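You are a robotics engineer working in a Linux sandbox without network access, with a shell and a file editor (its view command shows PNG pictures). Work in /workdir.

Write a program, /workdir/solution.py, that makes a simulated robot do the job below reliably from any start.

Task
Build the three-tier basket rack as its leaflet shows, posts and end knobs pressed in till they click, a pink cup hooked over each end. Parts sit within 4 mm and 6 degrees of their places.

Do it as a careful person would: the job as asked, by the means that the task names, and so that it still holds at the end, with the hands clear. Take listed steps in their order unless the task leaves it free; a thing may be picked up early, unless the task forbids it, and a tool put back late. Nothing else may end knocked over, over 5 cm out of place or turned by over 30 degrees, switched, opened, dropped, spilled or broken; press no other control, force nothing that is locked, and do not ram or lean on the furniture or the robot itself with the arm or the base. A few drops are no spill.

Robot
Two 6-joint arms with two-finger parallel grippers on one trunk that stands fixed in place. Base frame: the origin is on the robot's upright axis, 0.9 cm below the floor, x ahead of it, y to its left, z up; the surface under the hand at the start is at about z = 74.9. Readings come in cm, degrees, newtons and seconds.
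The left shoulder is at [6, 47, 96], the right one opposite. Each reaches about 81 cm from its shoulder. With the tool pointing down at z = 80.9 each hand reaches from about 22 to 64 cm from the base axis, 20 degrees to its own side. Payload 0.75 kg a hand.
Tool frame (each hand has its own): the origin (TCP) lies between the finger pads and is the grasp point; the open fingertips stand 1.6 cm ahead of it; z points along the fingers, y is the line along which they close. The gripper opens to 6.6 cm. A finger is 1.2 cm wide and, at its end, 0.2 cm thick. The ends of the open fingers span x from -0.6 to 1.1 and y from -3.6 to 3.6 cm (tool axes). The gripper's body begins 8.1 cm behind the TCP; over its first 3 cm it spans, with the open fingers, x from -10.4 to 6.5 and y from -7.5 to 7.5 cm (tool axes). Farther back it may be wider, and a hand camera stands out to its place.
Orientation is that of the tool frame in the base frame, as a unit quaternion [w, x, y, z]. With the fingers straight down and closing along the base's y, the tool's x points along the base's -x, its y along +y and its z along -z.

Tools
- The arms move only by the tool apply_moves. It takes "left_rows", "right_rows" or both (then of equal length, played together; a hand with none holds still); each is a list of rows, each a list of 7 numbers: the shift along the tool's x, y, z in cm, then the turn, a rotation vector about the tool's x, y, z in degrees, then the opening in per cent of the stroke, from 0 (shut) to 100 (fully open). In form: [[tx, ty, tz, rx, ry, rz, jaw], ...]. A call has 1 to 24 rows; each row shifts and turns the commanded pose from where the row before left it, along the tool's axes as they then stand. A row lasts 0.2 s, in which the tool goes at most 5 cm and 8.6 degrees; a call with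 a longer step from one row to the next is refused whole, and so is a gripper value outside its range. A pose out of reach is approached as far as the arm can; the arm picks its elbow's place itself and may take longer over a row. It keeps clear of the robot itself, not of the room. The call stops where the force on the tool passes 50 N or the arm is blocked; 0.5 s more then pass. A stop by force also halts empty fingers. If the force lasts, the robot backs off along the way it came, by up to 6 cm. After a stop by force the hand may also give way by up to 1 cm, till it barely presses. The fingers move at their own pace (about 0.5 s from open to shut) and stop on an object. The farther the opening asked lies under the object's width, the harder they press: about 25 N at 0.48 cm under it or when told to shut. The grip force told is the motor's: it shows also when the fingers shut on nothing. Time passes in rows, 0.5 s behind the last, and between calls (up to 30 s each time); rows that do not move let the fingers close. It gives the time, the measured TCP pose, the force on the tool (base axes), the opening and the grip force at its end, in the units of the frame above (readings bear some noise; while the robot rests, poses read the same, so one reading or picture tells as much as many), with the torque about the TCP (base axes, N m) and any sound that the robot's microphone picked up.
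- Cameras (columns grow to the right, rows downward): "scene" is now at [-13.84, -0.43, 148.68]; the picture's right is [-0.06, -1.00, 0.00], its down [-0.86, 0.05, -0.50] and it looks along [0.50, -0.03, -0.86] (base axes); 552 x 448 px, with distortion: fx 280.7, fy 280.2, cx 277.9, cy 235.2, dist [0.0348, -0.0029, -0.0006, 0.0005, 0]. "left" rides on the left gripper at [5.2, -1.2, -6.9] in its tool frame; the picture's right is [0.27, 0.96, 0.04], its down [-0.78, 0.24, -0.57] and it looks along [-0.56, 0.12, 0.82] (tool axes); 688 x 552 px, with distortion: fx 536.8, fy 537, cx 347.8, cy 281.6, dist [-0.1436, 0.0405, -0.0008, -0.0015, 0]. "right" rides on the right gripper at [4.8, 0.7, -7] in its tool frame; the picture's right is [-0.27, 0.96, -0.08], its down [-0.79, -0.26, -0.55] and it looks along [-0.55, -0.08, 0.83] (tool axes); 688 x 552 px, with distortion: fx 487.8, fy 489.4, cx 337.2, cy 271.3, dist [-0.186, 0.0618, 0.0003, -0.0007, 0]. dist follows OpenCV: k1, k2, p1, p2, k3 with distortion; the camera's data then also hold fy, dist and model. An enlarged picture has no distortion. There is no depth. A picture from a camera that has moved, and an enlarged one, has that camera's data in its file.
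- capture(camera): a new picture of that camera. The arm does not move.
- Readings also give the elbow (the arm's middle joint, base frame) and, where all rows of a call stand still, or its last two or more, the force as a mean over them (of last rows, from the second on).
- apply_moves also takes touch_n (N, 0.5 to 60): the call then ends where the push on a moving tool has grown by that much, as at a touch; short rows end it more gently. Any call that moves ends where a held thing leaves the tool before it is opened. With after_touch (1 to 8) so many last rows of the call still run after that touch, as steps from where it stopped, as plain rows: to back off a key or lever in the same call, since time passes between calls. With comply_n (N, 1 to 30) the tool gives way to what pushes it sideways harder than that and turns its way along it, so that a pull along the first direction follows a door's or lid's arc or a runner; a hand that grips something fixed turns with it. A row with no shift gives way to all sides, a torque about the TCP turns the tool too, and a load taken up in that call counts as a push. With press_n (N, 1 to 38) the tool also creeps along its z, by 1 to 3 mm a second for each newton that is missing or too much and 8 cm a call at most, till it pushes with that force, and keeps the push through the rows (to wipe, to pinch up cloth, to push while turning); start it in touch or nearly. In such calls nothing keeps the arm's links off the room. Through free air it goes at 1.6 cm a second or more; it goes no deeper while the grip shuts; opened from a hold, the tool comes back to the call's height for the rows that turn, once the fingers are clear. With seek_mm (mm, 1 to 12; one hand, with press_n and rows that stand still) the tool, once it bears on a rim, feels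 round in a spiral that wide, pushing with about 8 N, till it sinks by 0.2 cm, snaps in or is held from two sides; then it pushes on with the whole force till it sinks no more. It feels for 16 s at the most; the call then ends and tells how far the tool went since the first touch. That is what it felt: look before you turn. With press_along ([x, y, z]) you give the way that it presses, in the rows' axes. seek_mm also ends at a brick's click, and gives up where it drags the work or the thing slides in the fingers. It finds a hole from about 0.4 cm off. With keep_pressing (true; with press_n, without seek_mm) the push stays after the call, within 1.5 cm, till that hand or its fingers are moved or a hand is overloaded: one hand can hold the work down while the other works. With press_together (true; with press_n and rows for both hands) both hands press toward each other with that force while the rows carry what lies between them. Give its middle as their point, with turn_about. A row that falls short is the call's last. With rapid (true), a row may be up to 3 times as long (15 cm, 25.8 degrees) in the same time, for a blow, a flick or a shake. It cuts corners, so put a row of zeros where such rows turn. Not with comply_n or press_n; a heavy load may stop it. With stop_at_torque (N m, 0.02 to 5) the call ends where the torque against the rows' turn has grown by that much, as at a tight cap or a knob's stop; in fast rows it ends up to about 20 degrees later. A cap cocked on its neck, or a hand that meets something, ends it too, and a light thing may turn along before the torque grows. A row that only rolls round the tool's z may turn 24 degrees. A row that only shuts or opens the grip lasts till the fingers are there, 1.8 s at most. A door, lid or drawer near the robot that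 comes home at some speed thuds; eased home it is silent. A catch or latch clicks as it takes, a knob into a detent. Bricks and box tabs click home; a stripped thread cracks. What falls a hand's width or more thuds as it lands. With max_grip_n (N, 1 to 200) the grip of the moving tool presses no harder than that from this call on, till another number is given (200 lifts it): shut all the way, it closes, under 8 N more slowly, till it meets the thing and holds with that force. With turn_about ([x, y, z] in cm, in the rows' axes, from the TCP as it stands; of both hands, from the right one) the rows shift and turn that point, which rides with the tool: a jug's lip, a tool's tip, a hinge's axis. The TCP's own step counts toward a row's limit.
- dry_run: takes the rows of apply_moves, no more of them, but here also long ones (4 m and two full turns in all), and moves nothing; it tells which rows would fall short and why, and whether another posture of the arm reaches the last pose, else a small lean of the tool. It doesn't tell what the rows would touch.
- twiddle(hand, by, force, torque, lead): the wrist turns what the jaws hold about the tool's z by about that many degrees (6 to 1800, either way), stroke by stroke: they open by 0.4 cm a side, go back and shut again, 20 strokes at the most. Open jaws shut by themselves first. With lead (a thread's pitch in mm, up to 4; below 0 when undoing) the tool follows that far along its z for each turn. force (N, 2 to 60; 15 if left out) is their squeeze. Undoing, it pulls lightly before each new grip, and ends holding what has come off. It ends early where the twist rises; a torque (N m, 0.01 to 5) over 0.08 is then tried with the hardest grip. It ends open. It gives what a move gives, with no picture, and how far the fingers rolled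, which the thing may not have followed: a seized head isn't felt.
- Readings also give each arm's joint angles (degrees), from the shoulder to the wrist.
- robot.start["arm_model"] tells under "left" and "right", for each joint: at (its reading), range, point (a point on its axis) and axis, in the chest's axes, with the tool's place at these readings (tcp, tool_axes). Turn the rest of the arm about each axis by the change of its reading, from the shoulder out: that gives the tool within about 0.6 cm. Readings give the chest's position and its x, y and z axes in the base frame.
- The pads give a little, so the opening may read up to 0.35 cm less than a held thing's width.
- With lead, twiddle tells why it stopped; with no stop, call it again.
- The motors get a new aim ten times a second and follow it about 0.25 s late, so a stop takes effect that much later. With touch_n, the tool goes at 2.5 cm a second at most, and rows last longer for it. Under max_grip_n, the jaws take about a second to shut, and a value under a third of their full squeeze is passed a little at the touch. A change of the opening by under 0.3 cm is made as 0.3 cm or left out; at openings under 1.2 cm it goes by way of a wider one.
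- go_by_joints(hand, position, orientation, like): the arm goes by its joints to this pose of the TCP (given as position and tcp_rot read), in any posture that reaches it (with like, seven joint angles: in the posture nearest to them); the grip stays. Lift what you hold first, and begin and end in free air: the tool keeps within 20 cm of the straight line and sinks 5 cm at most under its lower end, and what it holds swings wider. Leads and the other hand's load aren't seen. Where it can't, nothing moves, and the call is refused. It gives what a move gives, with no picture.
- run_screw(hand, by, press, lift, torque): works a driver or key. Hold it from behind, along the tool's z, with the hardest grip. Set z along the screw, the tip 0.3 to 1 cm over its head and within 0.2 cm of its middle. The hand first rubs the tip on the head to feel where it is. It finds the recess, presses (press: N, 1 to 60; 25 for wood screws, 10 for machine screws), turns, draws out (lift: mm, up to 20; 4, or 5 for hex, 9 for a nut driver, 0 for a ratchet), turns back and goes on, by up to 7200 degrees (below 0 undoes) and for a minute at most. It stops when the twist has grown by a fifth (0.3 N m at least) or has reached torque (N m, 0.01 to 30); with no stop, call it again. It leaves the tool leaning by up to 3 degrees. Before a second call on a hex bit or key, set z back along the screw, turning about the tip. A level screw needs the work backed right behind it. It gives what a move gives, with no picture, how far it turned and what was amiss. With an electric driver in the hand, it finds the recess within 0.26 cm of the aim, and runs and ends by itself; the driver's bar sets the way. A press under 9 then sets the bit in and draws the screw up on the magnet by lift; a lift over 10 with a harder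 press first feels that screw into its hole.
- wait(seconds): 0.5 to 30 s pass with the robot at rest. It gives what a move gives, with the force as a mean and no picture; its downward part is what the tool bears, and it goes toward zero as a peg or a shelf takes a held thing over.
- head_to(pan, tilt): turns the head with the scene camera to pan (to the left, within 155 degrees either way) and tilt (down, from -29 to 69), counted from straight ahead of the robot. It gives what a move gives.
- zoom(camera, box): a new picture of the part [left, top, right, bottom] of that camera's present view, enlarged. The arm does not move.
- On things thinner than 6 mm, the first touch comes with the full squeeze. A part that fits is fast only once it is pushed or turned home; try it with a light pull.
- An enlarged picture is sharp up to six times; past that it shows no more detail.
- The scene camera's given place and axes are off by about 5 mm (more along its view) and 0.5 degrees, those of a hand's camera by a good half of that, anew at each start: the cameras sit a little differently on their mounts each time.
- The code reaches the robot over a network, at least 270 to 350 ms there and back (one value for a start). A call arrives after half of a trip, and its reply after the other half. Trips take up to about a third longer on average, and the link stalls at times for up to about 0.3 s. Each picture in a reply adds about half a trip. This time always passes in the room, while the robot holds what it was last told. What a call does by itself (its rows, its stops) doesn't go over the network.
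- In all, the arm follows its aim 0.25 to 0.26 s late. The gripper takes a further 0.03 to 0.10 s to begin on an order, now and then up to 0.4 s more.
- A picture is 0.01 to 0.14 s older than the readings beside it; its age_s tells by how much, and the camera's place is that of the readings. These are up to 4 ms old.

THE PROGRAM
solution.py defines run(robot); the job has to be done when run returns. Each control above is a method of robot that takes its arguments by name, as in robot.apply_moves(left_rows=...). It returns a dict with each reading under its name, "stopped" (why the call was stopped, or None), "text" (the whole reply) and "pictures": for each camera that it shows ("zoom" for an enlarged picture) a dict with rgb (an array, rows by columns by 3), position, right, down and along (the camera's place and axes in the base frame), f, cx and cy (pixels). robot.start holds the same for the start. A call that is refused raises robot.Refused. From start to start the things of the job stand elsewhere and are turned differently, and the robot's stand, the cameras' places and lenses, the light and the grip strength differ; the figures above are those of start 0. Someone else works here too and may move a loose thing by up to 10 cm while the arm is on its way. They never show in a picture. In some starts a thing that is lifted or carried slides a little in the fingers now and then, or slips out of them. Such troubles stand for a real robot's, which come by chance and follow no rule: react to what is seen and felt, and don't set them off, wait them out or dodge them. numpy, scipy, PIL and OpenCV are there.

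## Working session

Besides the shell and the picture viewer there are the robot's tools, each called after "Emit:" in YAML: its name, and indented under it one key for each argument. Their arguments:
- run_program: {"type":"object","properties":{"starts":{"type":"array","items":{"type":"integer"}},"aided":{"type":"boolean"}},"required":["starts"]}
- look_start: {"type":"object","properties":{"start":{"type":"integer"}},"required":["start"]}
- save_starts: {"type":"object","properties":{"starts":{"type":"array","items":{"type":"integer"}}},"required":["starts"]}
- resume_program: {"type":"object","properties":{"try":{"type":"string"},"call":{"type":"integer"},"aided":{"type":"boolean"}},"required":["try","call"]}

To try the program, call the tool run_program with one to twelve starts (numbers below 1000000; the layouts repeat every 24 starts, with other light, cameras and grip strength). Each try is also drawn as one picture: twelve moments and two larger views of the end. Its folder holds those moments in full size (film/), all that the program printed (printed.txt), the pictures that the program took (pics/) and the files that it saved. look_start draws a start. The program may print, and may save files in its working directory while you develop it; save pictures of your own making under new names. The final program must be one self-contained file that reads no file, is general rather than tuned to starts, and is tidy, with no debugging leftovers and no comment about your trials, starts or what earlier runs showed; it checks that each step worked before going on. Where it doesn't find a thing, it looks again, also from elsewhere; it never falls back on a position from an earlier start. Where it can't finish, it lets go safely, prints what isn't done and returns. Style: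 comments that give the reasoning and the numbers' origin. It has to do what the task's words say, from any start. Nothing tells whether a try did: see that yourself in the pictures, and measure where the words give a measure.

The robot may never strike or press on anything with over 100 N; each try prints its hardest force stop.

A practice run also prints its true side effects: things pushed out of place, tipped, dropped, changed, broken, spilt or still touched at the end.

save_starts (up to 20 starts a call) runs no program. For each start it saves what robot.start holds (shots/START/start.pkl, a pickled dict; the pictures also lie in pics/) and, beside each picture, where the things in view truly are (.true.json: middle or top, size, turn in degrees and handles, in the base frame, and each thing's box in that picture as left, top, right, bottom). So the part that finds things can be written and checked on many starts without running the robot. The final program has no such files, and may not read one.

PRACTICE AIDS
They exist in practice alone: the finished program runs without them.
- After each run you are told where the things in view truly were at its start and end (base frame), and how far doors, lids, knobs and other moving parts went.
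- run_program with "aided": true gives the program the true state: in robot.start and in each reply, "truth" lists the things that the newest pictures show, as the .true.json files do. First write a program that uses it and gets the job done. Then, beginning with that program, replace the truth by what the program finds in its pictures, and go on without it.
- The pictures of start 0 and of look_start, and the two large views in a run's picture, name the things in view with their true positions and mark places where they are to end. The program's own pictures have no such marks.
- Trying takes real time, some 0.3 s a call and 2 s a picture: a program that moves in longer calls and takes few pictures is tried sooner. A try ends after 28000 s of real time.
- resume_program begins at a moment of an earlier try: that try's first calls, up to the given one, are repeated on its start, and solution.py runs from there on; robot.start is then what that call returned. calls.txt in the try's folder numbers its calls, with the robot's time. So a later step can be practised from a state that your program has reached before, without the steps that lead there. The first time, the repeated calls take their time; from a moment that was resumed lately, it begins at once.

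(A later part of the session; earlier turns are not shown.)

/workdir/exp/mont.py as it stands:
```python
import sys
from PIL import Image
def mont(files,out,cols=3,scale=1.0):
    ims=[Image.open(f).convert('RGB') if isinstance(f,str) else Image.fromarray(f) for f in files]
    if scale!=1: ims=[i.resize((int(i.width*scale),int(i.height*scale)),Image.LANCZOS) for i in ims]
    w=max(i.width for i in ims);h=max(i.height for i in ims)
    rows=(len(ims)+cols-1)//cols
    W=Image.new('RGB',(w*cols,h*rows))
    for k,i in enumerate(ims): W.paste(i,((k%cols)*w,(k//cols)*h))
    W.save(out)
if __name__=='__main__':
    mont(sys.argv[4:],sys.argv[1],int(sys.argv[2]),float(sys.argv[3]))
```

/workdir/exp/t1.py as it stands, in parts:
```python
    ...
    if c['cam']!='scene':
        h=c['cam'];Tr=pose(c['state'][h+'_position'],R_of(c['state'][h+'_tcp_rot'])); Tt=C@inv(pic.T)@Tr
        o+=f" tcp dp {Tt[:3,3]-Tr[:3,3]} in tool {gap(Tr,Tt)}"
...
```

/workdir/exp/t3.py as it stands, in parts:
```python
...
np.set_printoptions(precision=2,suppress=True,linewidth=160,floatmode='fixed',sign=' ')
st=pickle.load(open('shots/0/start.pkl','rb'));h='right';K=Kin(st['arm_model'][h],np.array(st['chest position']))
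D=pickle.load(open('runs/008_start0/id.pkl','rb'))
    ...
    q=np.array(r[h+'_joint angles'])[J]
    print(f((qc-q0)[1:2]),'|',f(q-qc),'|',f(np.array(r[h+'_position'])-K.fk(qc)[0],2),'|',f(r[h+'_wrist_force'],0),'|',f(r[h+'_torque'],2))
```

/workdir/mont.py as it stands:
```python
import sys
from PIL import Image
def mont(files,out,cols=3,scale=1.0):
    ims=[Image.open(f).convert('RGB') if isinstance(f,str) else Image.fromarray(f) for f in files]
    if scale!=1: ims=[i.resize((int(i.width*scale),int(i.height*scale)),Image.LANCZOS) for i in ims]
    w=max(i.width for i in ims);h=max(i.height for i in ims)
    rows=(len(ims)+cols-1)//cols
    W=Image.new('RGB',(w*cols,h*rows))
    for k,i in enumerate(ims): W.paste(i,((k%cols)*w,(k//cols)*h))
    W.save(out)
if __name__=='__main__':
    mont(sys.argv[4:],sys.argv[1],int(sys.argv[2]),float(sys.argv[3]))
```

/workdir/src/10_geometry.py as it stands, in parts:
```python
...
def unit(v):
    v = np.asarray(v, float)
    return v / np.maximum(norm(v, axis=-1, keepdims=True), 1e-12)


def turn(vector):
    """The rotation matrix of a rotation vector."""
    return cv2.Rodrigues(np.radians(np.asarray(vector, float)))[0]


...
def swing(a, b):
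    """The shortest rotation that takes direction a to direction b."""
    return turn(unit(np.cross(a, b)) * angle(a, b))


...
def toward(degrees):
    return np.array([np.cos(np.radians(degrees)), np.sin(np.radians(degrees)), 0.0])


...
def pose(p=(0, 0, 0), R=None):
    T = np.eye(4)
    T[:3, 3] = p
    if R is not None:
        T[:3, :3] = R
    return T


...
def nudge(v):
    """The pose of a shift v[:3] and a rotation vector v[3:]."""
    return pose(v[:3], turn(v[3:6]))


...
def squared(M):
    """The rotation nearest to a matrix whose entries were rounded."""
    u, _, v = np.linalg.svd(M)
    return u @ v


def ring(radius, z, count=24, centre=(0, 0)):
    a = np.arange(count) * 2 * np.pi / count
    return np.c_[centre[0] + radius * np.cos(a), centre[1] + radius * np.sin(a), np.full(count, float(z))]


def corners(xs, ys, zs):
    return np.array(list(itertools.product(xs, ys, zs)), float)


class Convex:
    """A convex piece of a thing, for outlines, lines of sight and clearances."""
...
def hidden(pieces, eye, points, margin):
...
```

```bash
cd /workdir
cat > src/30_vision.py <<'EOF'
# ----------------------------------------------------------------------------
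# Vision. Everything is measured the same way: a shape's edges are drawn into
# the pictures, and the poses are shifted till they lie on the edges seen there.
# ----------------------------------------------------------------------------

# Neighbouring samples of one edge err together, so each is trusted to 2 pixels
# only, although an edge is found to about a quarter of a pixel.
EDGE_SIGMA = 2.0


class Frame:
    """An uncertain pose within a parent frame (None: the world)."""

    def __init__(self, T, spread=None, parent=None):
        self.parent = parent
        self.expect(T, spread)

    def expect(self, T, spread=None):
        """spread: six standard deviations or a covariance, in own axes; None fixes the pose."""
        self.T, self.prior = T.copy(), T.copy()
        self.cov = self.info = None
        if spread is not None:
            spread = np.asarray(spread, float)
            self.cov = np.diag(spread ** 2) if spread.ndim == 1 else spread
            self.info = np.linalg.inv(self.cov)

    @property
    def world(self):
        return self.T if self.parent is None else self.parent.world @ self.T

    def chain(self):
        return [self] + (self.parent.chain() if self.parent else [])


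class Thing(Frame):
    """A frame with a shape."""

    def __init__(self, shape, T, spread=None, parent=None):
        super().__init__(T, spread, parent)
        self.shape = shape
        self._placed = (None, None, None)

    @property
    def pieces(self):
        T = self.world
        if self._placed[0] is not self.shape or not np.array_equal(T, self._placed[1]):
            self._placed = (self.shape, T.copy(), [piece.at(T) for piece in self.shape.pieces])
        return self._placed[2]

    @property
    def middle(self):
        return put(self.world, self.shape.middle)


class Picture(Frame):
    """A picture; as a frame it is its camera (x right, y down, z along the view)."""

    def __init__(self, data):
        axes = squared(np.array([data["right"], data["down"], data["along"]]).T)
        super().__init__(pose(data["position"], axes))
        raw = data["rgb"].astype(np.float32)
        self.rgb = cv2.GaussianBlur(raw, (0, 0), 0.7)
        self.size = np.array(raw.shape[1::-1])
        self.f = np.array([data["f"], data.get("fy", data["f"])])
        self.c = np.array([data["cx"], data["cy"]])
        self.dist = np.array(data.get("dist", np.zeros(5)), float)
        self.grain = max(0.5, 1.5 * float(np.median(abs(raw - self.rgb))))
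        self._slopes = {}

    def project(self, local):
        """Pixels of points in the camera's axes, by OpenCV's lens model."""
        x = local[..., :2] / np.maximum(local[..., 2:], 0.3)
        u, v = x[..., :1], x[..., 1:]
        r2 = np.minimum(u * u + v * v, 1.6)
        k1, k2, p1, p2, _ = self.dist
        skew = np.concatenate([2 * p1 * u * v + p2 * (r2 + 2 * u * u), p1 * (r2 + 2 * v * v) + 2 * p2 * u * v], -1)
        return (x * (1 + k1 * r2 + k2 * r2 * r2) + skew) * self.f + self.c

    def pixels(self, points):
        return self.project(put(inv(self.world), points))

    def rays(self, uv):
        K = np.array([[self.f[0], 0, self.c[0]], [0, self.f[1], self.c[1]], [0, 0, 1]])
        x = cv2.undistortPoints(np.array(uv, float).reshape(-1, 1, 2), K, self.dist).reshape(-1, 2)
        return unit(np.c_[x, np.ones(len(x))]) @ self.world[:3, :3].T

    def at_height(self, uv, z):
        rays, eye = self.rays(uv), self.world[:3, 3]
        return eye + rays * (z - eye[2]) / rays[:, 2:]

    def shows(self, uv, border=4):
        return ((uv > border) & (uv < self.size - 1 - border)).all(axis=-1)

    def colours(self, uv):
        uv = np.asarray(uv, np.float32)
        grid = uv.reshape(len(uv), -1, 2)
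        return cv2.remap(self.rgb, grid, None, cv2.INTER_LINEAR,
                         borderMode=cv2.BORDER_REPLICATE).reshape(*uv.shape[:-1], 3)

    def per_cm(self, point):
        return self.f[0] / max(put(inv(self.world), point)[2], 5.0)

    def slopes(self, tint):
        """Edge directions at half size, all clear edges counting alike.

        With a tint they point to where that colour fades. Without, either side
        may be the brighter one, so the angle is doubled.
        """
        key = None if tint is None else tuple(tint)
        if key not in self._slopes:
            image = cv2.GaussianBlur(self.rgb if tint is None else self.rgb @ tint, (0, 0), 1.1)
            gx, gy = (cv2.Sobel(image, cv2.CV_32F, *d) / 8 for d in ((1, 0), (0, 1)))
            floor = 0.5 + 0.4 * self.grain
            if tint is None:
                field = np.dstack([(gx * gx - gy * gy).sum(2), 2 * (gx * gy).sum(2)])
                field /= ((gx * gx + gy * gy).sum(2) + 3 * floor ** 2)[..., None]
            else:
                field = -np.dstack([gx, gy]) / (np.hypot(gx, gy) + floor)[..., None]
            self._slopes[key] = np.ascontiguousarray(cv2.GaussianBlur(field, (0, 0), 0.8)[::2, ::2])
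        return self._slopes[key]


class Sight:
    """The edges of one thing as one picture should show them."""

    def __init__(self, picture, thing, screens=()):
        self.picture, self.thing = picture, thing
        self.screens = [other for other in screens if other is not thing]
        self.support, self.count = 0.0, 0

    def draw(self, T=None, border=4):
        picture = self.picture
        T = self.thing.world if T is None else T
        eye = picture.world[:3, 3]
        points, along, outward = self.thing.shape.edges(put(inv(T), eye))
        M = inv(picture.world) @ T
        uv = picture.project(put(M, points))
        keep = picture.shows(uv, border) & (put(M, points)[:, 2] > 1.5)
        pieces = [piece for other in self.screens for piece in other.pieces]
        # The line of sight ends 3 mm short, so that a thing is not hidden by what it merely touches.
        world = put(T, points[keep])
        keep[keep] = ~hidden(pieces, eye, world + 0.3 * unit(eye - world), 0.06)
        self.points, self.uv = points[keep], uv[keep]
        tangent = unit(picture.project(put(M, self.points + 0.01 * along[keep])) - self.uv)
        self.normal = np.c_[tangent[:, 1], -tangent[:, 0]]
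        out = picture.project(put(M, self.points + 0.01 * outward[keep])) - self.uv
        self.normal[(out * self.normal).sum(1) < 0] *= -1
        return len(self.points)

    def scores(self, reach):
        """How well the drawn edges match at each shift (in steps of 2 pixels) up to reach."""
        r = int(reach / 2) + 1
        cells = np.round(self.uv / 2).astype(int)
        low, high = cells.min(0), cells.max(0) + 1
        n = self.normal
        if self.thing.shape.tint is None:
            n = np.c_[n[:, 0] ** 2 - n[:, 1] ** 2, 2 * n[:, 0] * n[:, 1]]
        template = np.zeros((*(high - low)[::-1], 2), np.float32)
        np.add.at(template, tuple((cells - low).T[::-1]), n)
        window = cv2.warpAffine(self.picture.slopes(self.thing.shape.tint), np.c_[np.eye(2), r - low],
                                tuple(int(v) for v in high - low + 2 * r), flags=cv2.INTER_NEAREST)
        return cv2.matchTemplate(window, template, cv2.TM_CCORR), r

    def slide(self, reach_cm, poses=(None,)):
        """Finds the thing roughly: the best of the poses, slid about in the picture."""
        reach = reach_cm * self.picture.per_cm(self.thing.middle)
        best = (0.0, None, None)
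        for T in poses:
            if self.draw(T, border=-reach / 2) < 12:
                continue
            table, r = self.scores(reach)
            _, score, _, at = cv2.minMaxLoc(table)
            score /= len(self.points) + 20
            if score > best[0]:
                best = (score, T, 2.0 * (np.array(at) - r))
        score, T, shift = best
        if shift is None:
            self.points = self.points[:0]
        else:
            self.draw(T, border=-reach / 2)
            self.found, self.weight = self.uv + shift, np.ones(len(self.uv))
        return score, T

    def snap(self, reach):
        """Finds each edge sample's edge within reach pixels along its normal."""
        if not self.draw():
            return
        steps = np.arange(-reach - 1, reach + 1.01, 0.5)
        line = self.uv[:, None] + steps[None, :, None] * self.normal[:, None]
        side = 1.5 * self.normal[:, None, ::-1] * [1, -1]
        colours = sum(self.picture.colours(line + k * side) for k in (-1, 0, 1)) / 3
        fall = colours[:, :-2] - colours[:, 2:]
        tint = self.thing.shape.tint
        fall = norm(fall, axis=2) / 1.4 if tint is None else fall @ tint
        before, here, after, steps = fall[:, :-2], fall[:, 1:-1], fall[:, 2:], steps[2:-2]
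        least = 0.6 + 0.6 * self.picture.grain
        peaks = np.where((here >= before) & (here > after) & (here > least), here, 0.0)
        # The root keeps a strong edge nearby from outbidding the thing's own, weaker one.
        pick = np.arange(len(peaks)), (np.sqrt(peaks) * np.exp(-0.5 * (steps / reach) ** 2)).argmax(1)
        bend = np.minimum(before[pick] - 2 * here[pick] + after[pick], -1e-6)
        offset = steps[pick[1]] + 0.25 * np.clip((before[pick] - after[pick]) / bend, -1, 1)
        self.found = self.uv + offset[:, None] * self.normal
        self.weight = np.minimum(peaks[pick] / (3 * least), 1.0)

    def misses(self):
        """Each sample's miss in pixels, its place in the world and the miss's gradient there."""
        world = put(self.thing.world, self.points)
        uv = self.picture.pixels(world[None] + np.vstack([np.zeros(3), 0.01 * np.eye(3)])[:, None])
        miss = ((uv - self.found) * self.normal).sum(2)
        return miss[0], world, (miss[1:] - miss[0]).T / 0.01


def adjust(sights, tolerance, rounds=3):
    """Robust Gauss-Newton steps on all uncertain frames behind the sights."""
    frames = []
    for sight in sights:
        frames += [f for f in dict.fromkeys(sight.thing.chain() + sight.picture.chain())
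                   if f.info is not None and f not in frames]
    if not frames:
        return
    slots = {frame: slice(6 * i, 6 * i + 6) for i, frame in enumerate(frames)}
    for _ in range(rounds):
        A, b = np.zeros((6 * len(frames),) * 2), np.zeros(6 * len(frames))
        for frame, slot in slots.items():
            A[slot, slot] = frame.info
            b[slot] = frame.info @ gap(frame.T, frame.prior)
        for sight in sights:
            if not len(sight.points):
                continue
            miss, world, slope = sight.misses()
            J = np.zeros((len(miss), len(b)))
            for sign, chain in ((1, sight.thing.chain()), (-1, sight.picture.chain())):
                for frame in chain:
                    if frame in slots:
                        W = frame.world
                        moment = np.radians(np.cross(world - W[:3, 3], slope))
                        J[:, slots[frame]] += sign * np.c_[slope @ W[:3, :3], moment @ W[:3, :3]]
            weight = sight.weight / (1 + (miss / tolerance) ** 2) ** 2 / EDGE_SIGMA ** 2
            A += J.T @ (J * weight[:, None])
            b -= J.T @ (miss * weight)
        cov = np.linalg.inv(A)
        step = cov @ b
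        for frame, slot in slots.items():
            frame.T = frame.T @ nudge(step[slot])
            frame.cov = cov[slot, slot]


def refine(sights, reaches=(7, 4, 2.5, 2.5)):
    """Fits the sights' frames, and notes the share of each sight's edges that was found."""
    for reach in reaches:
        for sight in sights:
            sight.snap(reach)
        adjust(sights, 0.6 * reach)
    for sight in sights:
        sight.count = len(sight.points)
        sight.support = float(np.mean((abs(sight.misses()[0]) < 1.3) & (sight.weight > 0))) if sight.count else 0.0


EOF
cat > src/20_shapes.py <<'EOF'
# ----------------------------------------------------------------------------
# Shapes. The measures are those of the kit at its nominal size, taken from
# close-up pictures; the kit at hand is a few per cent larger or smaller.
# ----------------------------------------------------------------------------


def tint_of(colour):
    """Weights of red, green and blue that rise with a colour's strength and, less, with its light."""
    return (unit(np.array(colour, float) - np.mean(colour)) + 0.1).astype(np.float32)


def strokes(path, spacing):
    """Evenly spaced points along a polyline, with its direction there."""
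    path = np.asarray(path, float)
    legs = np.diff(path, axis=0)
    ends = np.r_[0, np.cumsum(norm(legs, axis=1))]
    count = max(1, int(round(ends[-1] / spacing)))
    at = (np.arange(count) + 0.5) * ends[-1] / count
    leg = np.searchsorted(ends, at) - 1
    along = unit(legs[leg])
    return path[leg] + along * (at - ends[leg])[:, None], along


class Shape:
    """Convex pieces, and the edges that a camera sees of them.

    Edges are the outlines of the pieces in self.outlined and the borders of
    the faces that look up, which the room's light makes the brightest.
    """

    tint = None
    spacing = 0.2

    def __init__(self, kind, scale, pieces, outlined):
        self.kind, self.scale = kind, scale
        self.pieces = [Convex(np.asarray(points) * scale) for points in pieces]
        self.outlined = [Convex(np.asarray(points) * scale) for points in outlined]
        self.borders = []
        self.points = np.vstack([piece.points for piece in self.pieces])
        self.middle = (self.points.max(0) + self.points.min(0)) / 2
        self.radius = norm(self.points - self.middle, axis=1).max()

    def border(self, path, spacing, closed=False):
        """Adds the border of a face that looks up; the face lies to the path's left."""
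        path = np.asarray(path, float) * self.scale
        points, along = strokes(np.vstack([path, path[:1]]) if closed else path, spacing)
        self.borders.append((points, along, np.cross(along, Z)))

    def edges(self, eye):
        out = [tuple(a[(eye - border[0])[:, 2] > 0.5] for a in border) for border in self.borders]
        for piece in self.outlined:
            local = (piece.points - eye) @ swing(Z, unit(piece.centre - eye) + [1e-6, 0, 0])
            flat = (1000 * local[:, :2] / np.maximum(local[:, 2:], 0.2)).astype(np.float32)
            order = cv2.convexHull(flat, returnPoints=False).ravel()
            points, along = strokes(piece.points[np.r_[order, order[0]]], self.spacing)
            outward = unit(np.cross(along, points - eye))
            outward[((points - piece.centre) * outward).sum(1) < 0] *= -1
            # Where pieces overlap in the picture there is little contrast.
            others = [other for other in self.outlined if other is not piece]
            keep = ~hidden(others, eye, eye + 3 * (points - eye), 0.02)
            out.append((points[keep], along[keep], outward[keep]))
        return tuple(np.vstack(column) for column in zip(*out))


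def lathe(profile):
    return np.vstack([ring(radius, z) for radius, z in profile])


EOF
cat > exp/core.py <<'EOF'
import glob,pickle,json,sys,time
exec(compile(''.join(open(f).read() for f in sorted(glob.glob('/workdir/src/*.py'))),'SRC','exec'))
from mont import mont
np.set_printoptions(precision=2,suppress=True,linewidth=170)
def R_of(q): return Rotation.from_quat([q[1],q[2],q[3],q[0]]).as_matrix()
def overlay(sights,crop=False,k=1):
    pic=sights[0].picture; im=np.clip(pic.rgb*1.3,0,255).astype(np.uint8); o=np.zeros(2)
    if crop:
        uv=np.vstack([s.uv for s in sights]); c=(uv.min(0)+uv.max(0))/2; w=np.ptp(uv,axis=0).max()/2+15; k=crop/(2*w); o=c-w
        im=cv2.warpAffine(im,np.c_[k*np.eye(2),-k*o],(crop,crop),flags=cv2.INTER_CUBIC)
    for s in sights:
        if not len(s.points): continue
        m=s.misses()[0]; uv=pic.pixels(put(s.thing.world,s.points))
        for p,r,w in zip((uv-o)*k,m,s.weight): cv2.circle(im,tuple(np.round(p*16).astype(int)),16,(0,255,0) if abs(r)<1.3 and w>0 else (255,0,0),-1,cv2.LINE_AA,4)
    return im
def fit_params(make,g,sights,reaches,sig=.3,fixed=()):
    """joint fit of shape params and frames. make(g,sight)->shape"""
    keys=[k for k in g if k not in fixed]; g0=dict(g); g=dict(g)
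    for reach in reaches:
        frames=[]
        for s in sights:
            s.thing.shape=make(g,s); s.snap(reach)
            frames+=[f for f in dict.fromkeys(s.thing.chain()+s.picture.chain()) if f.info is not None and f not in frames]
        n=len(keys); slots={f:slice(n+6*i,n+6*i+6) for i,f in enumerate(frames)}
        A=np.zeros((n+6*len(frames),)*2);b=np.zeros(len(A)); A[:n,:n]=np.eye(n)/sig**2; b[:n]=[(g0[k]-g[k])/sig**2 for k in keys]
        for f,sl in slots.items(): A[sl,sl]=f.info; b[sl]=f.info@gap(f.T,f.prior)
        data=[]
        for s in sights:
            if not len(s.points): continue
            miss,world,slope=s.misses(); J=np.zeros((len(miss),len(b))); W=s.thing.world; eye=put(inv(W),s.picture.world[:3,3])
            P0,T0,N0=s.thing.shape.edges(eye); i0=norm(s.points[:,None]-P0,axis=2).argmin(1)
            for i,k in enumerate(keys):
                P,T,N=make({**g,k:g[k]+.02},s).edges(eye); j=(norm(s.points[:,None]-P,axis=2)+norm(N0[i0][:,None]-N,axis=2)).argmin(1)
                d=P[j]-s.points; d-=T[j]*(d*T[j]).sum(1)[:,None]
                J[:,i]=np.clip(((d@W[:3,:3].T)*slope).sum(1)/.02,-1.5*norm(slope,axis=1),1.5*norm(slope,axis=1))
            for sign,chain in((1,s.thing.chain()),(-1,s.picture.chain())):
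                for f in chain:
                    if f in slots:
                        W=f.world; J[:,slots[f]]+=sign*np.c_[slope@W[:3,:3],np.radians(np.cross(world-W[:3,3],slope))@W[:3,:3]]
            data.append((J,miss,s.weight))
        J,miss,w0=[np.concatenate(x) for x in zip(*data)]; st=np.zeros(len(b))
        for _ in range(3):
            w=w0/(1+((miss+J@st)/(.6*reach))**2)**2; st=np.linalg.solve(A+J.T@(J*w[:,None]),b-J.T@(miss*w))
        for i,k in enumerate(keys): g[k]+=st[i]
        for f,sl in slots.items(): f.T=f.T@nudge(st[sl])
    for s in sights: s.thing.shape=make(g,s)
    print({k:round(float(v),3) for k,v in g.items()},'med',np.median(abs(miss+J@st)).round(2))
    return g
EOF
python3 - <<'EOF'
import pickle,numpy as np,cv2
from mont import mont
L=pickle.load(open('runs/006_start0/log.pkl','rb'))
g=lambda im:(255*(im/255.)**.45).astype(np.uint8)
mont([g(L[12]['rgb']),g(L[28]['rgb']),cv2.resize(g(L[10]['rgb'])[60:336,100:444],None,fx=2,fy=2,interpolation=cv2.INTER_CUBIC),cv2.resize(g(L[11]['rgb'])[60:336,100:444],None,fx=2,fy=2,interpolation=cv2.INTER_CUBIC)],'pics/a.png',2,.9)
print({(tuple(c['position']),tuple(c['right']),tuple(c['along'])) for c in L if c['cam']=='scene'}.__len__(), np.ptp([np.r_[c['position'],c['along']] for c in L if c['cam']=='scene'],axis=0))
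EOF
```

```text
2 [0.e+00 0.e+00 0.e+00 0.e+00 0.e+00 1.e-04]
```

View /workdir/pics/a.png

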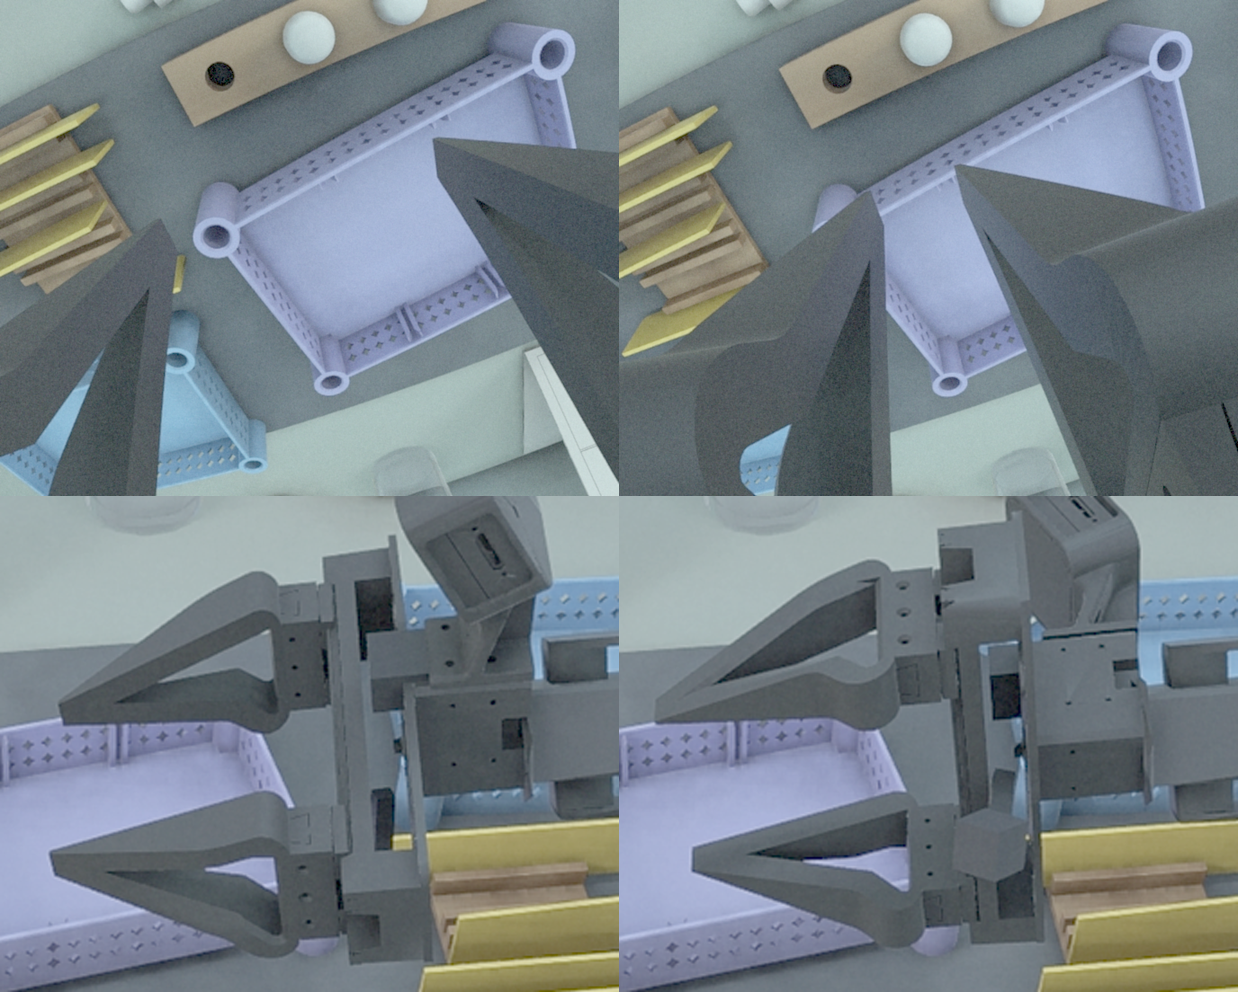

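```bash
cd /workdir; cat > exp/t4.py <<'EOF'
from core import *
class Fing(Shape):
    tint=np.float32([-.45,-.45,-.45]); spacing=.12
    def __init__(s,g,w):
        P=[np.vstack([corners([g['x0'],g['x1']],[w/2+g['yi'],w/2+g['yo']],[1.6]),corners([g['b0'],g['b1']],[w/2+g['bi'],w/2+g['bo']],[-4.4])])*[1,sg,1] for sg in(-1,1)]
        super().__init__('f',1,P,P)
    def edges(s,eye):
        P,T,N=super().edges(eye); k=P[:,2]>-3; return P[k],T[k],N[k]
g=dict(x0=-.3,x1=.7,yi=0,yo=.15,b0=-1.6,b1=2.,bi=.1,bo=2.4)
S=[];tools=[]
for s in list(range(24)):
    st=pickle.load(open(f'shots/{s}/start.pkl','rb'))
    for h in('left','right'):
        pic=Picture(st['pictures'][h]); Tt=pose(st[h+'_position'],R_of(st[h+'_tcp_rot']))
        pic.expect(inv(Tt)@pic.T,[.2,.2,.3,.25,.25,.25]); t=Thing(Fing(g,6.59),pose()); t.w=6.59
        si=Sight(pic,t); si.slide(.8); adjust([si],20); refine([si],(20,12,8)); S.append(si)
mk=lambda g,s:Fing(g,s.thing.w)
g=fit_params(mk,g,S,(16,12,8,5,3,3))
for si in S:
    si.picture.T=si.picture.prior.copy(); si.slide(.8); adjust([si],20); refine([si],(14,8,4,3))
L=pickle.load(open('runs/006_start0/log.pkl','rb'))
for c in L:
    if c['tag'] in('j30','pnp','shut'):
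        h=c['cam']; pic=Picture(c); pic.expect(pose()); pic.parent=S[h=='right'].picture; w=c['state'][h+'_width']
        t=Thing(Fing(g,w),pose()); t.w=w; S.append(Sight(pic,t))
g=fit_params(mk,g,S,(8,5,3,3,3))
for si in S[:48]: refine([si],(3,))
D=np.array([gap(s.picture.prior,s.picture.T) for s in S[:48]]); print(D.mean(0),D.std(0),D[:2],np.sqrt(np.diag(S[0].picture.cov)))
print([round(s.support,2) for s in S[:48]])
mont([overlay([S[i]]) for i in(0,3,4,7,55,56)],'pics/a.png',3,.65)
EOF
time python3 exp/t4.py
```

```text
{'x0': 0.014, 'x1': 0.994, 'yi': -0.073, 'yo': 0.097, 'b0': -2.03, 'b1': 2.231, 'bi': 0.469, 'bo': 2.611} med 0.1
{'x0': 0.028, 'x1': 1.006, 'yi': -0.09, 'yo': 0.07, 'b0': -2.091, 'b1': 2.211, 'bi': 0.488, 'bo': 2.671} med 0.12
[ 0.05 -0.02  0.1   0.    0.06  0.01] [0.18 0.2  0.24 0.09 0.15 0.27] [[ 0.04 -0.17  0.44 -0.01 -0.02  0.34]
 [-0.05  0.02 -0.49 -0.03 -0.14  0.12]] [0.03 0.03 0.03 0.18 0.19 0.09]
[0.76, 0.92, 0.65, 0.97, 0.99, 0.95, 0.99, 0.76, 0.92, 0.49, 0.96, 0.97, 0.94, 0.94, 0.96, 0.99, 0.94, 0.97, 0.94, 0.96, 0.86, 0.56, 0.41, 1.0, 0.95, 0.96, 0.87, 0.94, 0.69, 0.99, 0.96, 0.57, 0.99, 0.96, 0.99, 0.96, 0.98, 0.96, 0.72, 0.98, 0.98, 0.99, 0.99, 0.97, 0.98, 0.96, 0.99, 0.73]
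real	0m16.331s
user	0m17.596s
sys	0m0.575s
```

```bash
cd /workdir
cat > exp/t5.py <<'EOF'
from core import *
from PIL import Image
L=pickle.load(open('runs/007_start0/log.pkl','rb')); s=.951
def disk(p):
    d=json.load(open(p+'.json')); d['rgb']=np.array(Image.open(p+'.png').convert('RGB')); return d
def aim(pic,P,uv):
    a=unit(np.array(P)-pic.T[:3,3]); b=pic.rays([uv])[0]; pic.expect(pose(pic.T[:3,3],swing(b,a)@pic.T[:3,:3]),[.4,.4,.4,2,2,2])
ims=[]
# knob: origin at underside of head
def knob(g,si=None):
    P=[lathe([(g['rp']-g['ch'],-g['lp']),(g['rp'],-g['lp']+g['cz']),(g['rp'],0.1)]),lathe([(1.25,0),(1.25,g['h']),(g['r2'],g['h2']),(g['r3'],g['h3']),(.1,g['top'])])]
    k=Shape('k',s,P,P); k.spacing=.07; return k
g=dict(rp=.7,ch=.15,cz=.2,lp=1.4,h=.9,r2=1.05,h2=1.5,r3=.55,h3=1.9,top=2.0); S=[]
for d in (L[2],disk('runs/003_start0/pics/015_zoom')):
    pic=Picture(d); ax=unit([1,.12,-.1]); t=Thing(knob(g),pose(np.array([29,14.7,76.1])-.3*ax,swing(Z,ax)),[.5,.5,.5,20,20,.01]) if not S else S[0].thing
    aim(pic,[29,14.7,76.1],(355,305) if not S else (52,386)); si=Sight(pic,t); refine([si],(20,12,8) if not S else (5,3)); S.append(si)
g=fit_params(knob,g,S,(10,8,5,3,3)); ims+=[overlay([x],400) for x in S]
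def post(g,si):
    Lg=si.thing.L if si else 7
    P=[lathe([(g['rc'],0),(g['rc'],g['hc']),(g['rb'],g['hc2'])]),lathe([(g['rb'],0.1),(g['rb'],Lg+g['dl']-.1)]),lathe([(g['rb'],Lg+g['dl']-g['h4']),(g['rs'],Lg+g['dl']-g['h5']),(g['rs'],Lg+g['dl'])]),lathe([(g['rp'],Lg-.5),(g['rp'],Lg+1.4-g['ht']),(g['rt'],Lg+1.4)])]
    k=Shape('k',s,P,P); k.spacing=.08; return k
g=dict(rc=1.2,hc=.25,hc2=.5,rb=.95,dl=0,rs=1.0,h4=.5,h5=.3,rp=.7,ht=.5,rt=.4); S=[]
pz=Picture(L[4]); aim(pz,[42.3,18.8,85.4],(292,452)); ps=Picture(disk('runs/003_start0/pics/010_zoom')); aim(ps,[42.3,18.8,85.4],(365,185)); ps.expect(ps.T,[.3,.3,.3,.3,.3,.3])
for xy,Lg,pics in(((42.3,18.8),7,(pz,ps)),((46.2,29.2),7,(ps,)),((41.3,28.7),4.8,(ps,)),((41.8,23.75),4.8,(pz,ps)),((46.7,24.2),4.8,(pz,ps))):
    t=Thing(None,pose([*xy,76.07+1.4*s]),[.1,.1,.1,.5,.5,.01]); t.L=Lg
    for p in pics: si=Sight(p,t); t.shape=post(g,si); S.append(si)
refine(S,(12,8,5)); g=fit_params(post,g,S,(6,5,3,3,3)); ims+=[overlay([x],400) for x in S[:2]]
def rrect(a,b,r,z):
    return np.vstack([[sx*(a-r)+r*np.cos(t),sy*(b-r)+r*np.sin(t),z] for k,(sx,sy) in enumerate(((1,1),(-1,1),(-1,-1),(1,-1))) for t in np.radians(90*k+np.arange(0,91,30))])
def cup(g,si=None):
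    P=[np.vstack([rrect(g['a'],4.2,g['r'],0),rrect(g['a2'],g['b2'],g['r'],-g['h'])]),corners([g['hx']-.15,g['hx']],[-g['hy'],g['hy']],[g['hz'],-g['lip']])]
    k=Shape('c',s,P,P); k.tint=tint_of([165,95,125])
    r=rrect(g['a'],4.2,g['r'],0); k.border(np.vstack([[g['a'],g['hy'],0],r,[g['a'],-g['hy'],0]]),.2)
    r=rrect(g['a']-g['w'],4.2-g['w'],g['r']-g['w'],0); k.border(np.vstack([[g['a']-g['w'],g['hy'],0],r,[g['a']-g['w'],-g['hy'],0]])[::-1],.2)
    k.border([[g['hx'],-g['hy'],g['hz']],[g['hx'],g['hy'],g['hz']],[g['hi'],g['hy'],g['hz']],[g['hi'],-g['hy'],g['hz']]],.2,True); return k
g=dict(a=2.35,r=.5,a2=2.2,b2=4.0,h=5.3,hx=3.2,hy=2.5,hz=.2,lip=1.3,w=.2,hi=2.2); S=[]
t=Thing(cup(g),pose([41.7,-35.7,80.95],turn([0,0,-148]))@pose([-.42,0,0]),[.05,.05,.05,.1,.1,.5])
for d in(L[13],L[15],L[17],disk('runs/003_start0/pics/012_zoom')):
    pic=Picture(d); pic.expect(pic.T,[.6,.6,.6,2,2,2]); si=Sight(pic,t); si.slide(2.5); adjust([si],100); refine([si],(16,12,8,5)); S.append(si)
g=fit_params(cup,g,S,(10,8,8,5,5,3,3)); ims+=[overlay([x],400) for x in S]
mont(ims,'pics/a.png',4,1)
EOF
time python3 exp/t5.py
```

```text
{'rp': 0.706, 'ch': 0.152, 'cz': 0.198, 'lp': 1.393, 'h': 1.066, 'r2': 1.162, 'h2': 1.453, 'r3': 0.839, 'h3': 1.738, 'top': 1.991} med 0.22
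{'rc': 1.194, 'hc': 0.244, 'hc2': 0.5, 'rb': 1.024, 'dl': -0.02, 'rs': 1.016, 'h4': 0.5, 'h5': 0.3, 'rp': 0.698, 'ht': 0.404, 'rt': 0.443} med 0.22
{'a': 2.394, 'r': 0.575, 'a2': 2.395, 'b2': 4.212, 'h': 4.924, 'hx': 3.17, 'hy': 2.497, 'hz': 0.273, 'lip': 1.489, 'w': 0.183, 'hi': 2.205} med 0.19
real	0m7.478s
user	0m8.726s
sys	0m0.200s
```

View /workdir/pics/a.png

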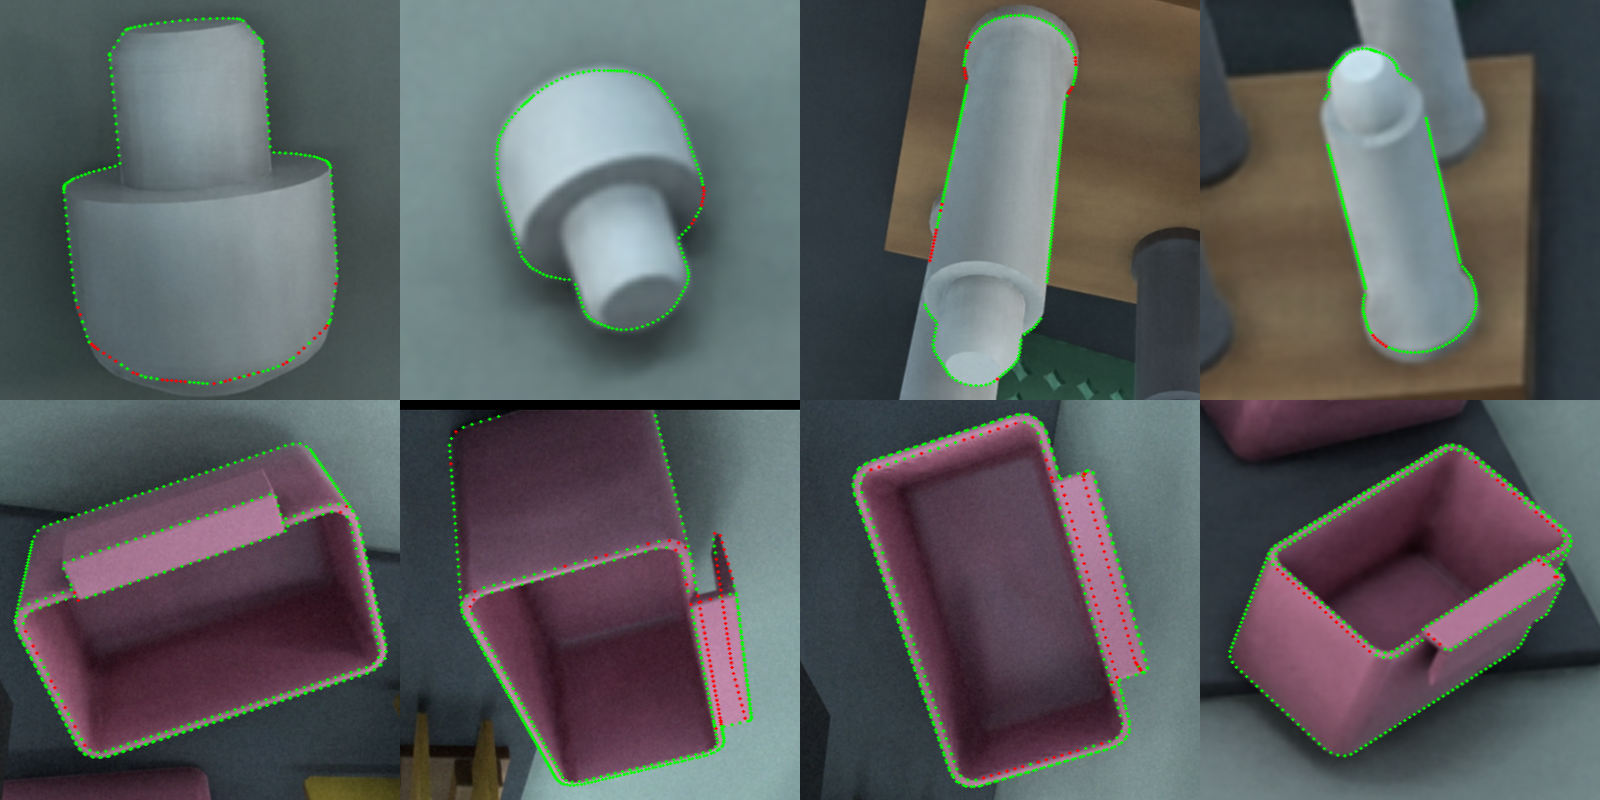

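```bash
cd /workdir; cat >> src/20_shapes.py <<'EOF'
class Basket(Shape):
    """Origin in the middle of the top, x along the long walls."""

    COLOURS = {"purple": (110, 105, 180), "green": (60, 140, 105), "blue": (65, 125, 175)}
    SOCKETS = [(10, 7), (-10, 7), (-10, -7), (10, -7)]
    SLOTS = (-3.3, 3.3)

    def __init__(self, kind, scale):
        height = 4.8 if kind == "purple" else 4.0
        pieces = [corners((-10, 10), (-7, 7), (-4.0, -3.75))]
        pieces += [corners((-9, 9), (y - 0.15, y + 0.15), (-4, 0)) for y in (-7, 7)]
        pieces += [corners((x - 0.15, x + 0.15), (-6, 6), (-4, 0)) for x in (-10, 10)]
        pieces += [np.vstack([ring(1.25, z, 12, at) for z in (0, -height)]) for at in self.SOCKETS]
        super().__init__(kind, scale, pieces, [])
        self.tint = tint_of(self.COLOURS[kind])
        self.height = height * scale
        self.sockets = np.c_[self.SOCKETS, np.zeros(4)] * scale
        for at in self.SOCKETS:
            self.border(ring(1.25, 0, 48, at), 0.25, closed=True)
            self.border(ring(0.75, -0.05, 48, at)[::-1], 0.3, closed=True)
        for side in (-1, 1):
            for face in (-1, 1):
                ends = side * face * np.array([1, -1])
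                self.border([(8.6 * e, side * (7 + 0.15 * face), 0) for e in ends], 0.45)
                self.border([(side * (10 + 0.15 * face), -5.6 * e, 0) for e in ends], 0.45)


class Divider(Shape):
    """Origin in the middle, x along its length, z up."""

    tint = tint_of((165, 150, 45))
    spacing = 0.25

    def __init__(self, scale):
        plate = corners((-6.8, 6.8), (-0.15, 0.15), (-1.9, 1.9))
        super().__init__("divider", scale, [plate], [plate])
        self.half = np.array([6.8, 0.15, 1.9]) * scale
        self.border([(6.8, -0.15, 1.9), (6.8, 0.15, 1.9), (-6.8, 0.15, 1.9), (-6.8, -0.15, 1.9)], 0.3, closed=True)


class Pegged(Shape):
    """A post or a knob. Origin where it bears on the socket, the peg below it."""

    PEG = [(0.55, -1.4), (0.7, -1.2), (0.7, 0.1)]
    LENGTHS = {"long post": 7.0, "short post": 4.8}

    def __init__(self, kind, scale):
        if kind == "knob":
            length = 2.0
            profiles = [[(1.25, 0), (1.25, 1.05), (1.16, 1.5), (0.8, 1.83), (0.1, 2.0)]]
        else:
            length = self.LENGTHS[kind]
            profiles = [[(1.2, 0), (1.2, 0.3), (1.0, 0.5)], [(1.01, 0.1), (1.01, length)],
                        [(0.7, length - 0.1), (0.7, length + 1.0), (0.43, length + 1.4)]]
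        pieces = [lathe(profile) for profile in [self.PEG] + profiles]
        super().__init__(kind, scale, pieces, pieces)
        self.spacing = 0.12 if kind == "knob" else 0.18
        self.length, self.peg = length * scale, 1.4 * scale
        self.top = self.points[:, 2].max()
        self.girth = (2.5 if kind == "knob" else 2.0) * scale


def rounded(a, b, radius, z):
    """A rectangle with round corners, from its +x side round against the clock."""
    return np.array([np.array([sx * (a - radius), sy * (b - radius), z]) + radius * toward(90 * k + step)
                     for k, (sx, sy) in enumerate([(1, 1), (-1, 1), (-1, -1), (1, -1)])
                     for step in (0, 30, 60, 90)])


class Cup(Shape):
    """Origin in the middle of the rim, the hook toward +x."""

    tint = tint_of((165, 90, 120))
    spacing = 0.3

    def __init__(self, scale):
        pieces = [corners((x - 0.1, x + 0.1), (-4.0, 4.0), (-5.1, 0)) for x in (-2.3, 2.3)]
        pieces += [corners((-2.2, 2.2), (y - 0.1, y + 0.1), (-5.1, 0)) for y in (-4.1, 4.1)]
        pieces += [corners((-2.1, 2.1), (-3.9, 3.9), (-5.2, -5.0)), corners((2.2, 3.2), (-2.5, 2.5), (0.07, 0.27)),
                   corners((3.0, 3.2), (-2.5, 2.5), (-1.4, 0.27))]
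        body = np.vstack([rounded(2.4, 4.2, 0.58, z) for z in (0, -4.9)] + [rounded(2.15, 3.95, 0.4, -5.2)])
        super().__init__("cup", scale, pieces, [body])
        for inset, way in ((0.0, 1), (0.19, -1)):
            a = 2.4 - inset
            self.border(np.vstack([(a, 2.5, 0), rounded(a, 4.2 - inset, 0.58 - inset, 0), (a, -2.5, 0)])[::way], 0.3)
        self.border([(3.18, -2.5, 0.27), (3.18, 2.5, 0.27), (2.2, 2.5, 0.27), (2.2, -2.5, 0.27)], 0.2, closed=True)


class Fingers(Shape):
    """The two black fingers at an opening, in the tool's axes."""

    tint = np.float32([-0.45, -0.45, -0.45])
    spacing = 0.14

    def __init__(self, width):
        blade = np.vstack([corners((0.02, 1.0), (-0.09, 0.07), [1.6]), corners((-2.09, 2.21), (0.49, 2.67), [-4.4])])
        root = np.vstack([corners((-1.8, 2.0), (0.4, 2.3), [-3.4]), corners((-2.6, 3.1), (0.5, 3.0), (-4.9, -6.2)),
                          corners((-2.0, 2.0), (0.5, 2.7), [-8.1])])
        pieces = [(points + Y * width / 2) * [1, side, 1] for points in (blade, root) for side in (-1, 1)]
        super().__init__("fingers", 1.0, pieces, pieces[:2])

    def edges(self, eye):
        edges = super().edges(eye)
        return tuple(column[edges[0][:, 2] > -2.8] for column in edges)


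def block(kind, *ranges):
    """An obstacle that is a box."""
    return Shape(kind, 1.0, [corners(*ranges)], [])


EOF
cat > exp/t6.py <<'EOF'
from core import *
L=pickle.load(open('runs/007_start0/log.pkl','rb')); L6=pickle.load(open('runs/006_start0/log.pkl','rb')); s=.951
ims=[]
def rect(pic,T,o,a,b,ra,rb,k=60):
    u,v=np.meshgrid(np.arange(ra[0],ra[1],1/k),np.arange(rb[1],rb[0],-1/k))
    P=(np.array(o)+u[...,None]*a+v[...,None]*b)*s
    im=np.clip(pic.colours(pic.pixels(put(T,P)))*1.4,0,255).astype(np.uint8)
    for x in range(int(ra[0]),int(ra[1])+1): cv2.line(im,(int((x-ra[0])*k),0),(int((x-ra[0])*k),10),(255,255,0)); cv2.putText(im,str(x),(int((x-ra[0])*k),22),0,.4,(255,255,0))
    for y in range(int(rb[0]),int(rb[1])+1): cv2.line(im,(0,int((rb[1]-y)*k)),(20,int((rb[1]-y)*k)),(255,255,0))
    return im
for d in (L6[16],L[8],L[7],L6[1]):
    t=Thing(Basket('purple',s),pose([53.5,-.3,80.45],turn([0,0,-76])))
    pic=Picture(d); pic.expect(pic.T,[.6,.6,.6,2,2,2]); si=Sight(pic,t); t0=time.time(); print(si.slide(2.5)[0]); adjust([si],100); refine([si],(12,8,5,3,2.5)); print(si.support,si.count,time.time()-t0,np.sqrt(np.diag(pic.cov)))
    if d is L6[16] or d is L6[1]: ims.append(rect(pic,t.T,[0,6.85,0],X,Z,(-5,5),(-4.5,.5)))
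    if d is L[8]:
        pz=Picture(L[9]); pz.T=pic.T; ims.append(rect(pz,t.T,[0,0,0],X,Y,(1,6),(-8,-5.5),120))
    if d is L[7]: ims.append(rect(pic,t.T,[0,0,0],X,Y,(-5,5),(-9,-4)))
mont(ims,'pics/a.png',2,1)
EOF
time python3 exp/t6.py
```

```text
0.2058782219479922
0.4979253112033195 241 0.02135300636291504 [0.14 0.11 0.08 0.33 0.34 0.16]
0.28445174477317114
0.5860058309037901 343 0.019647598266601562 [0.05 0.1  0.05 0.22 0.14 0.12]
0.2246685028076172
0.930952380952381 420 0.019269466400146484 [0.04 0.04 0.03 0.1  0.09 0.07]
0.48395205411044034
0.9976190476190476 420 0.016853809356689453 [0.24 0.18 0.11 0.11 0.14 0.06]
real	0m0.833s
user	0m0.899s
sys	0m0.116s
```

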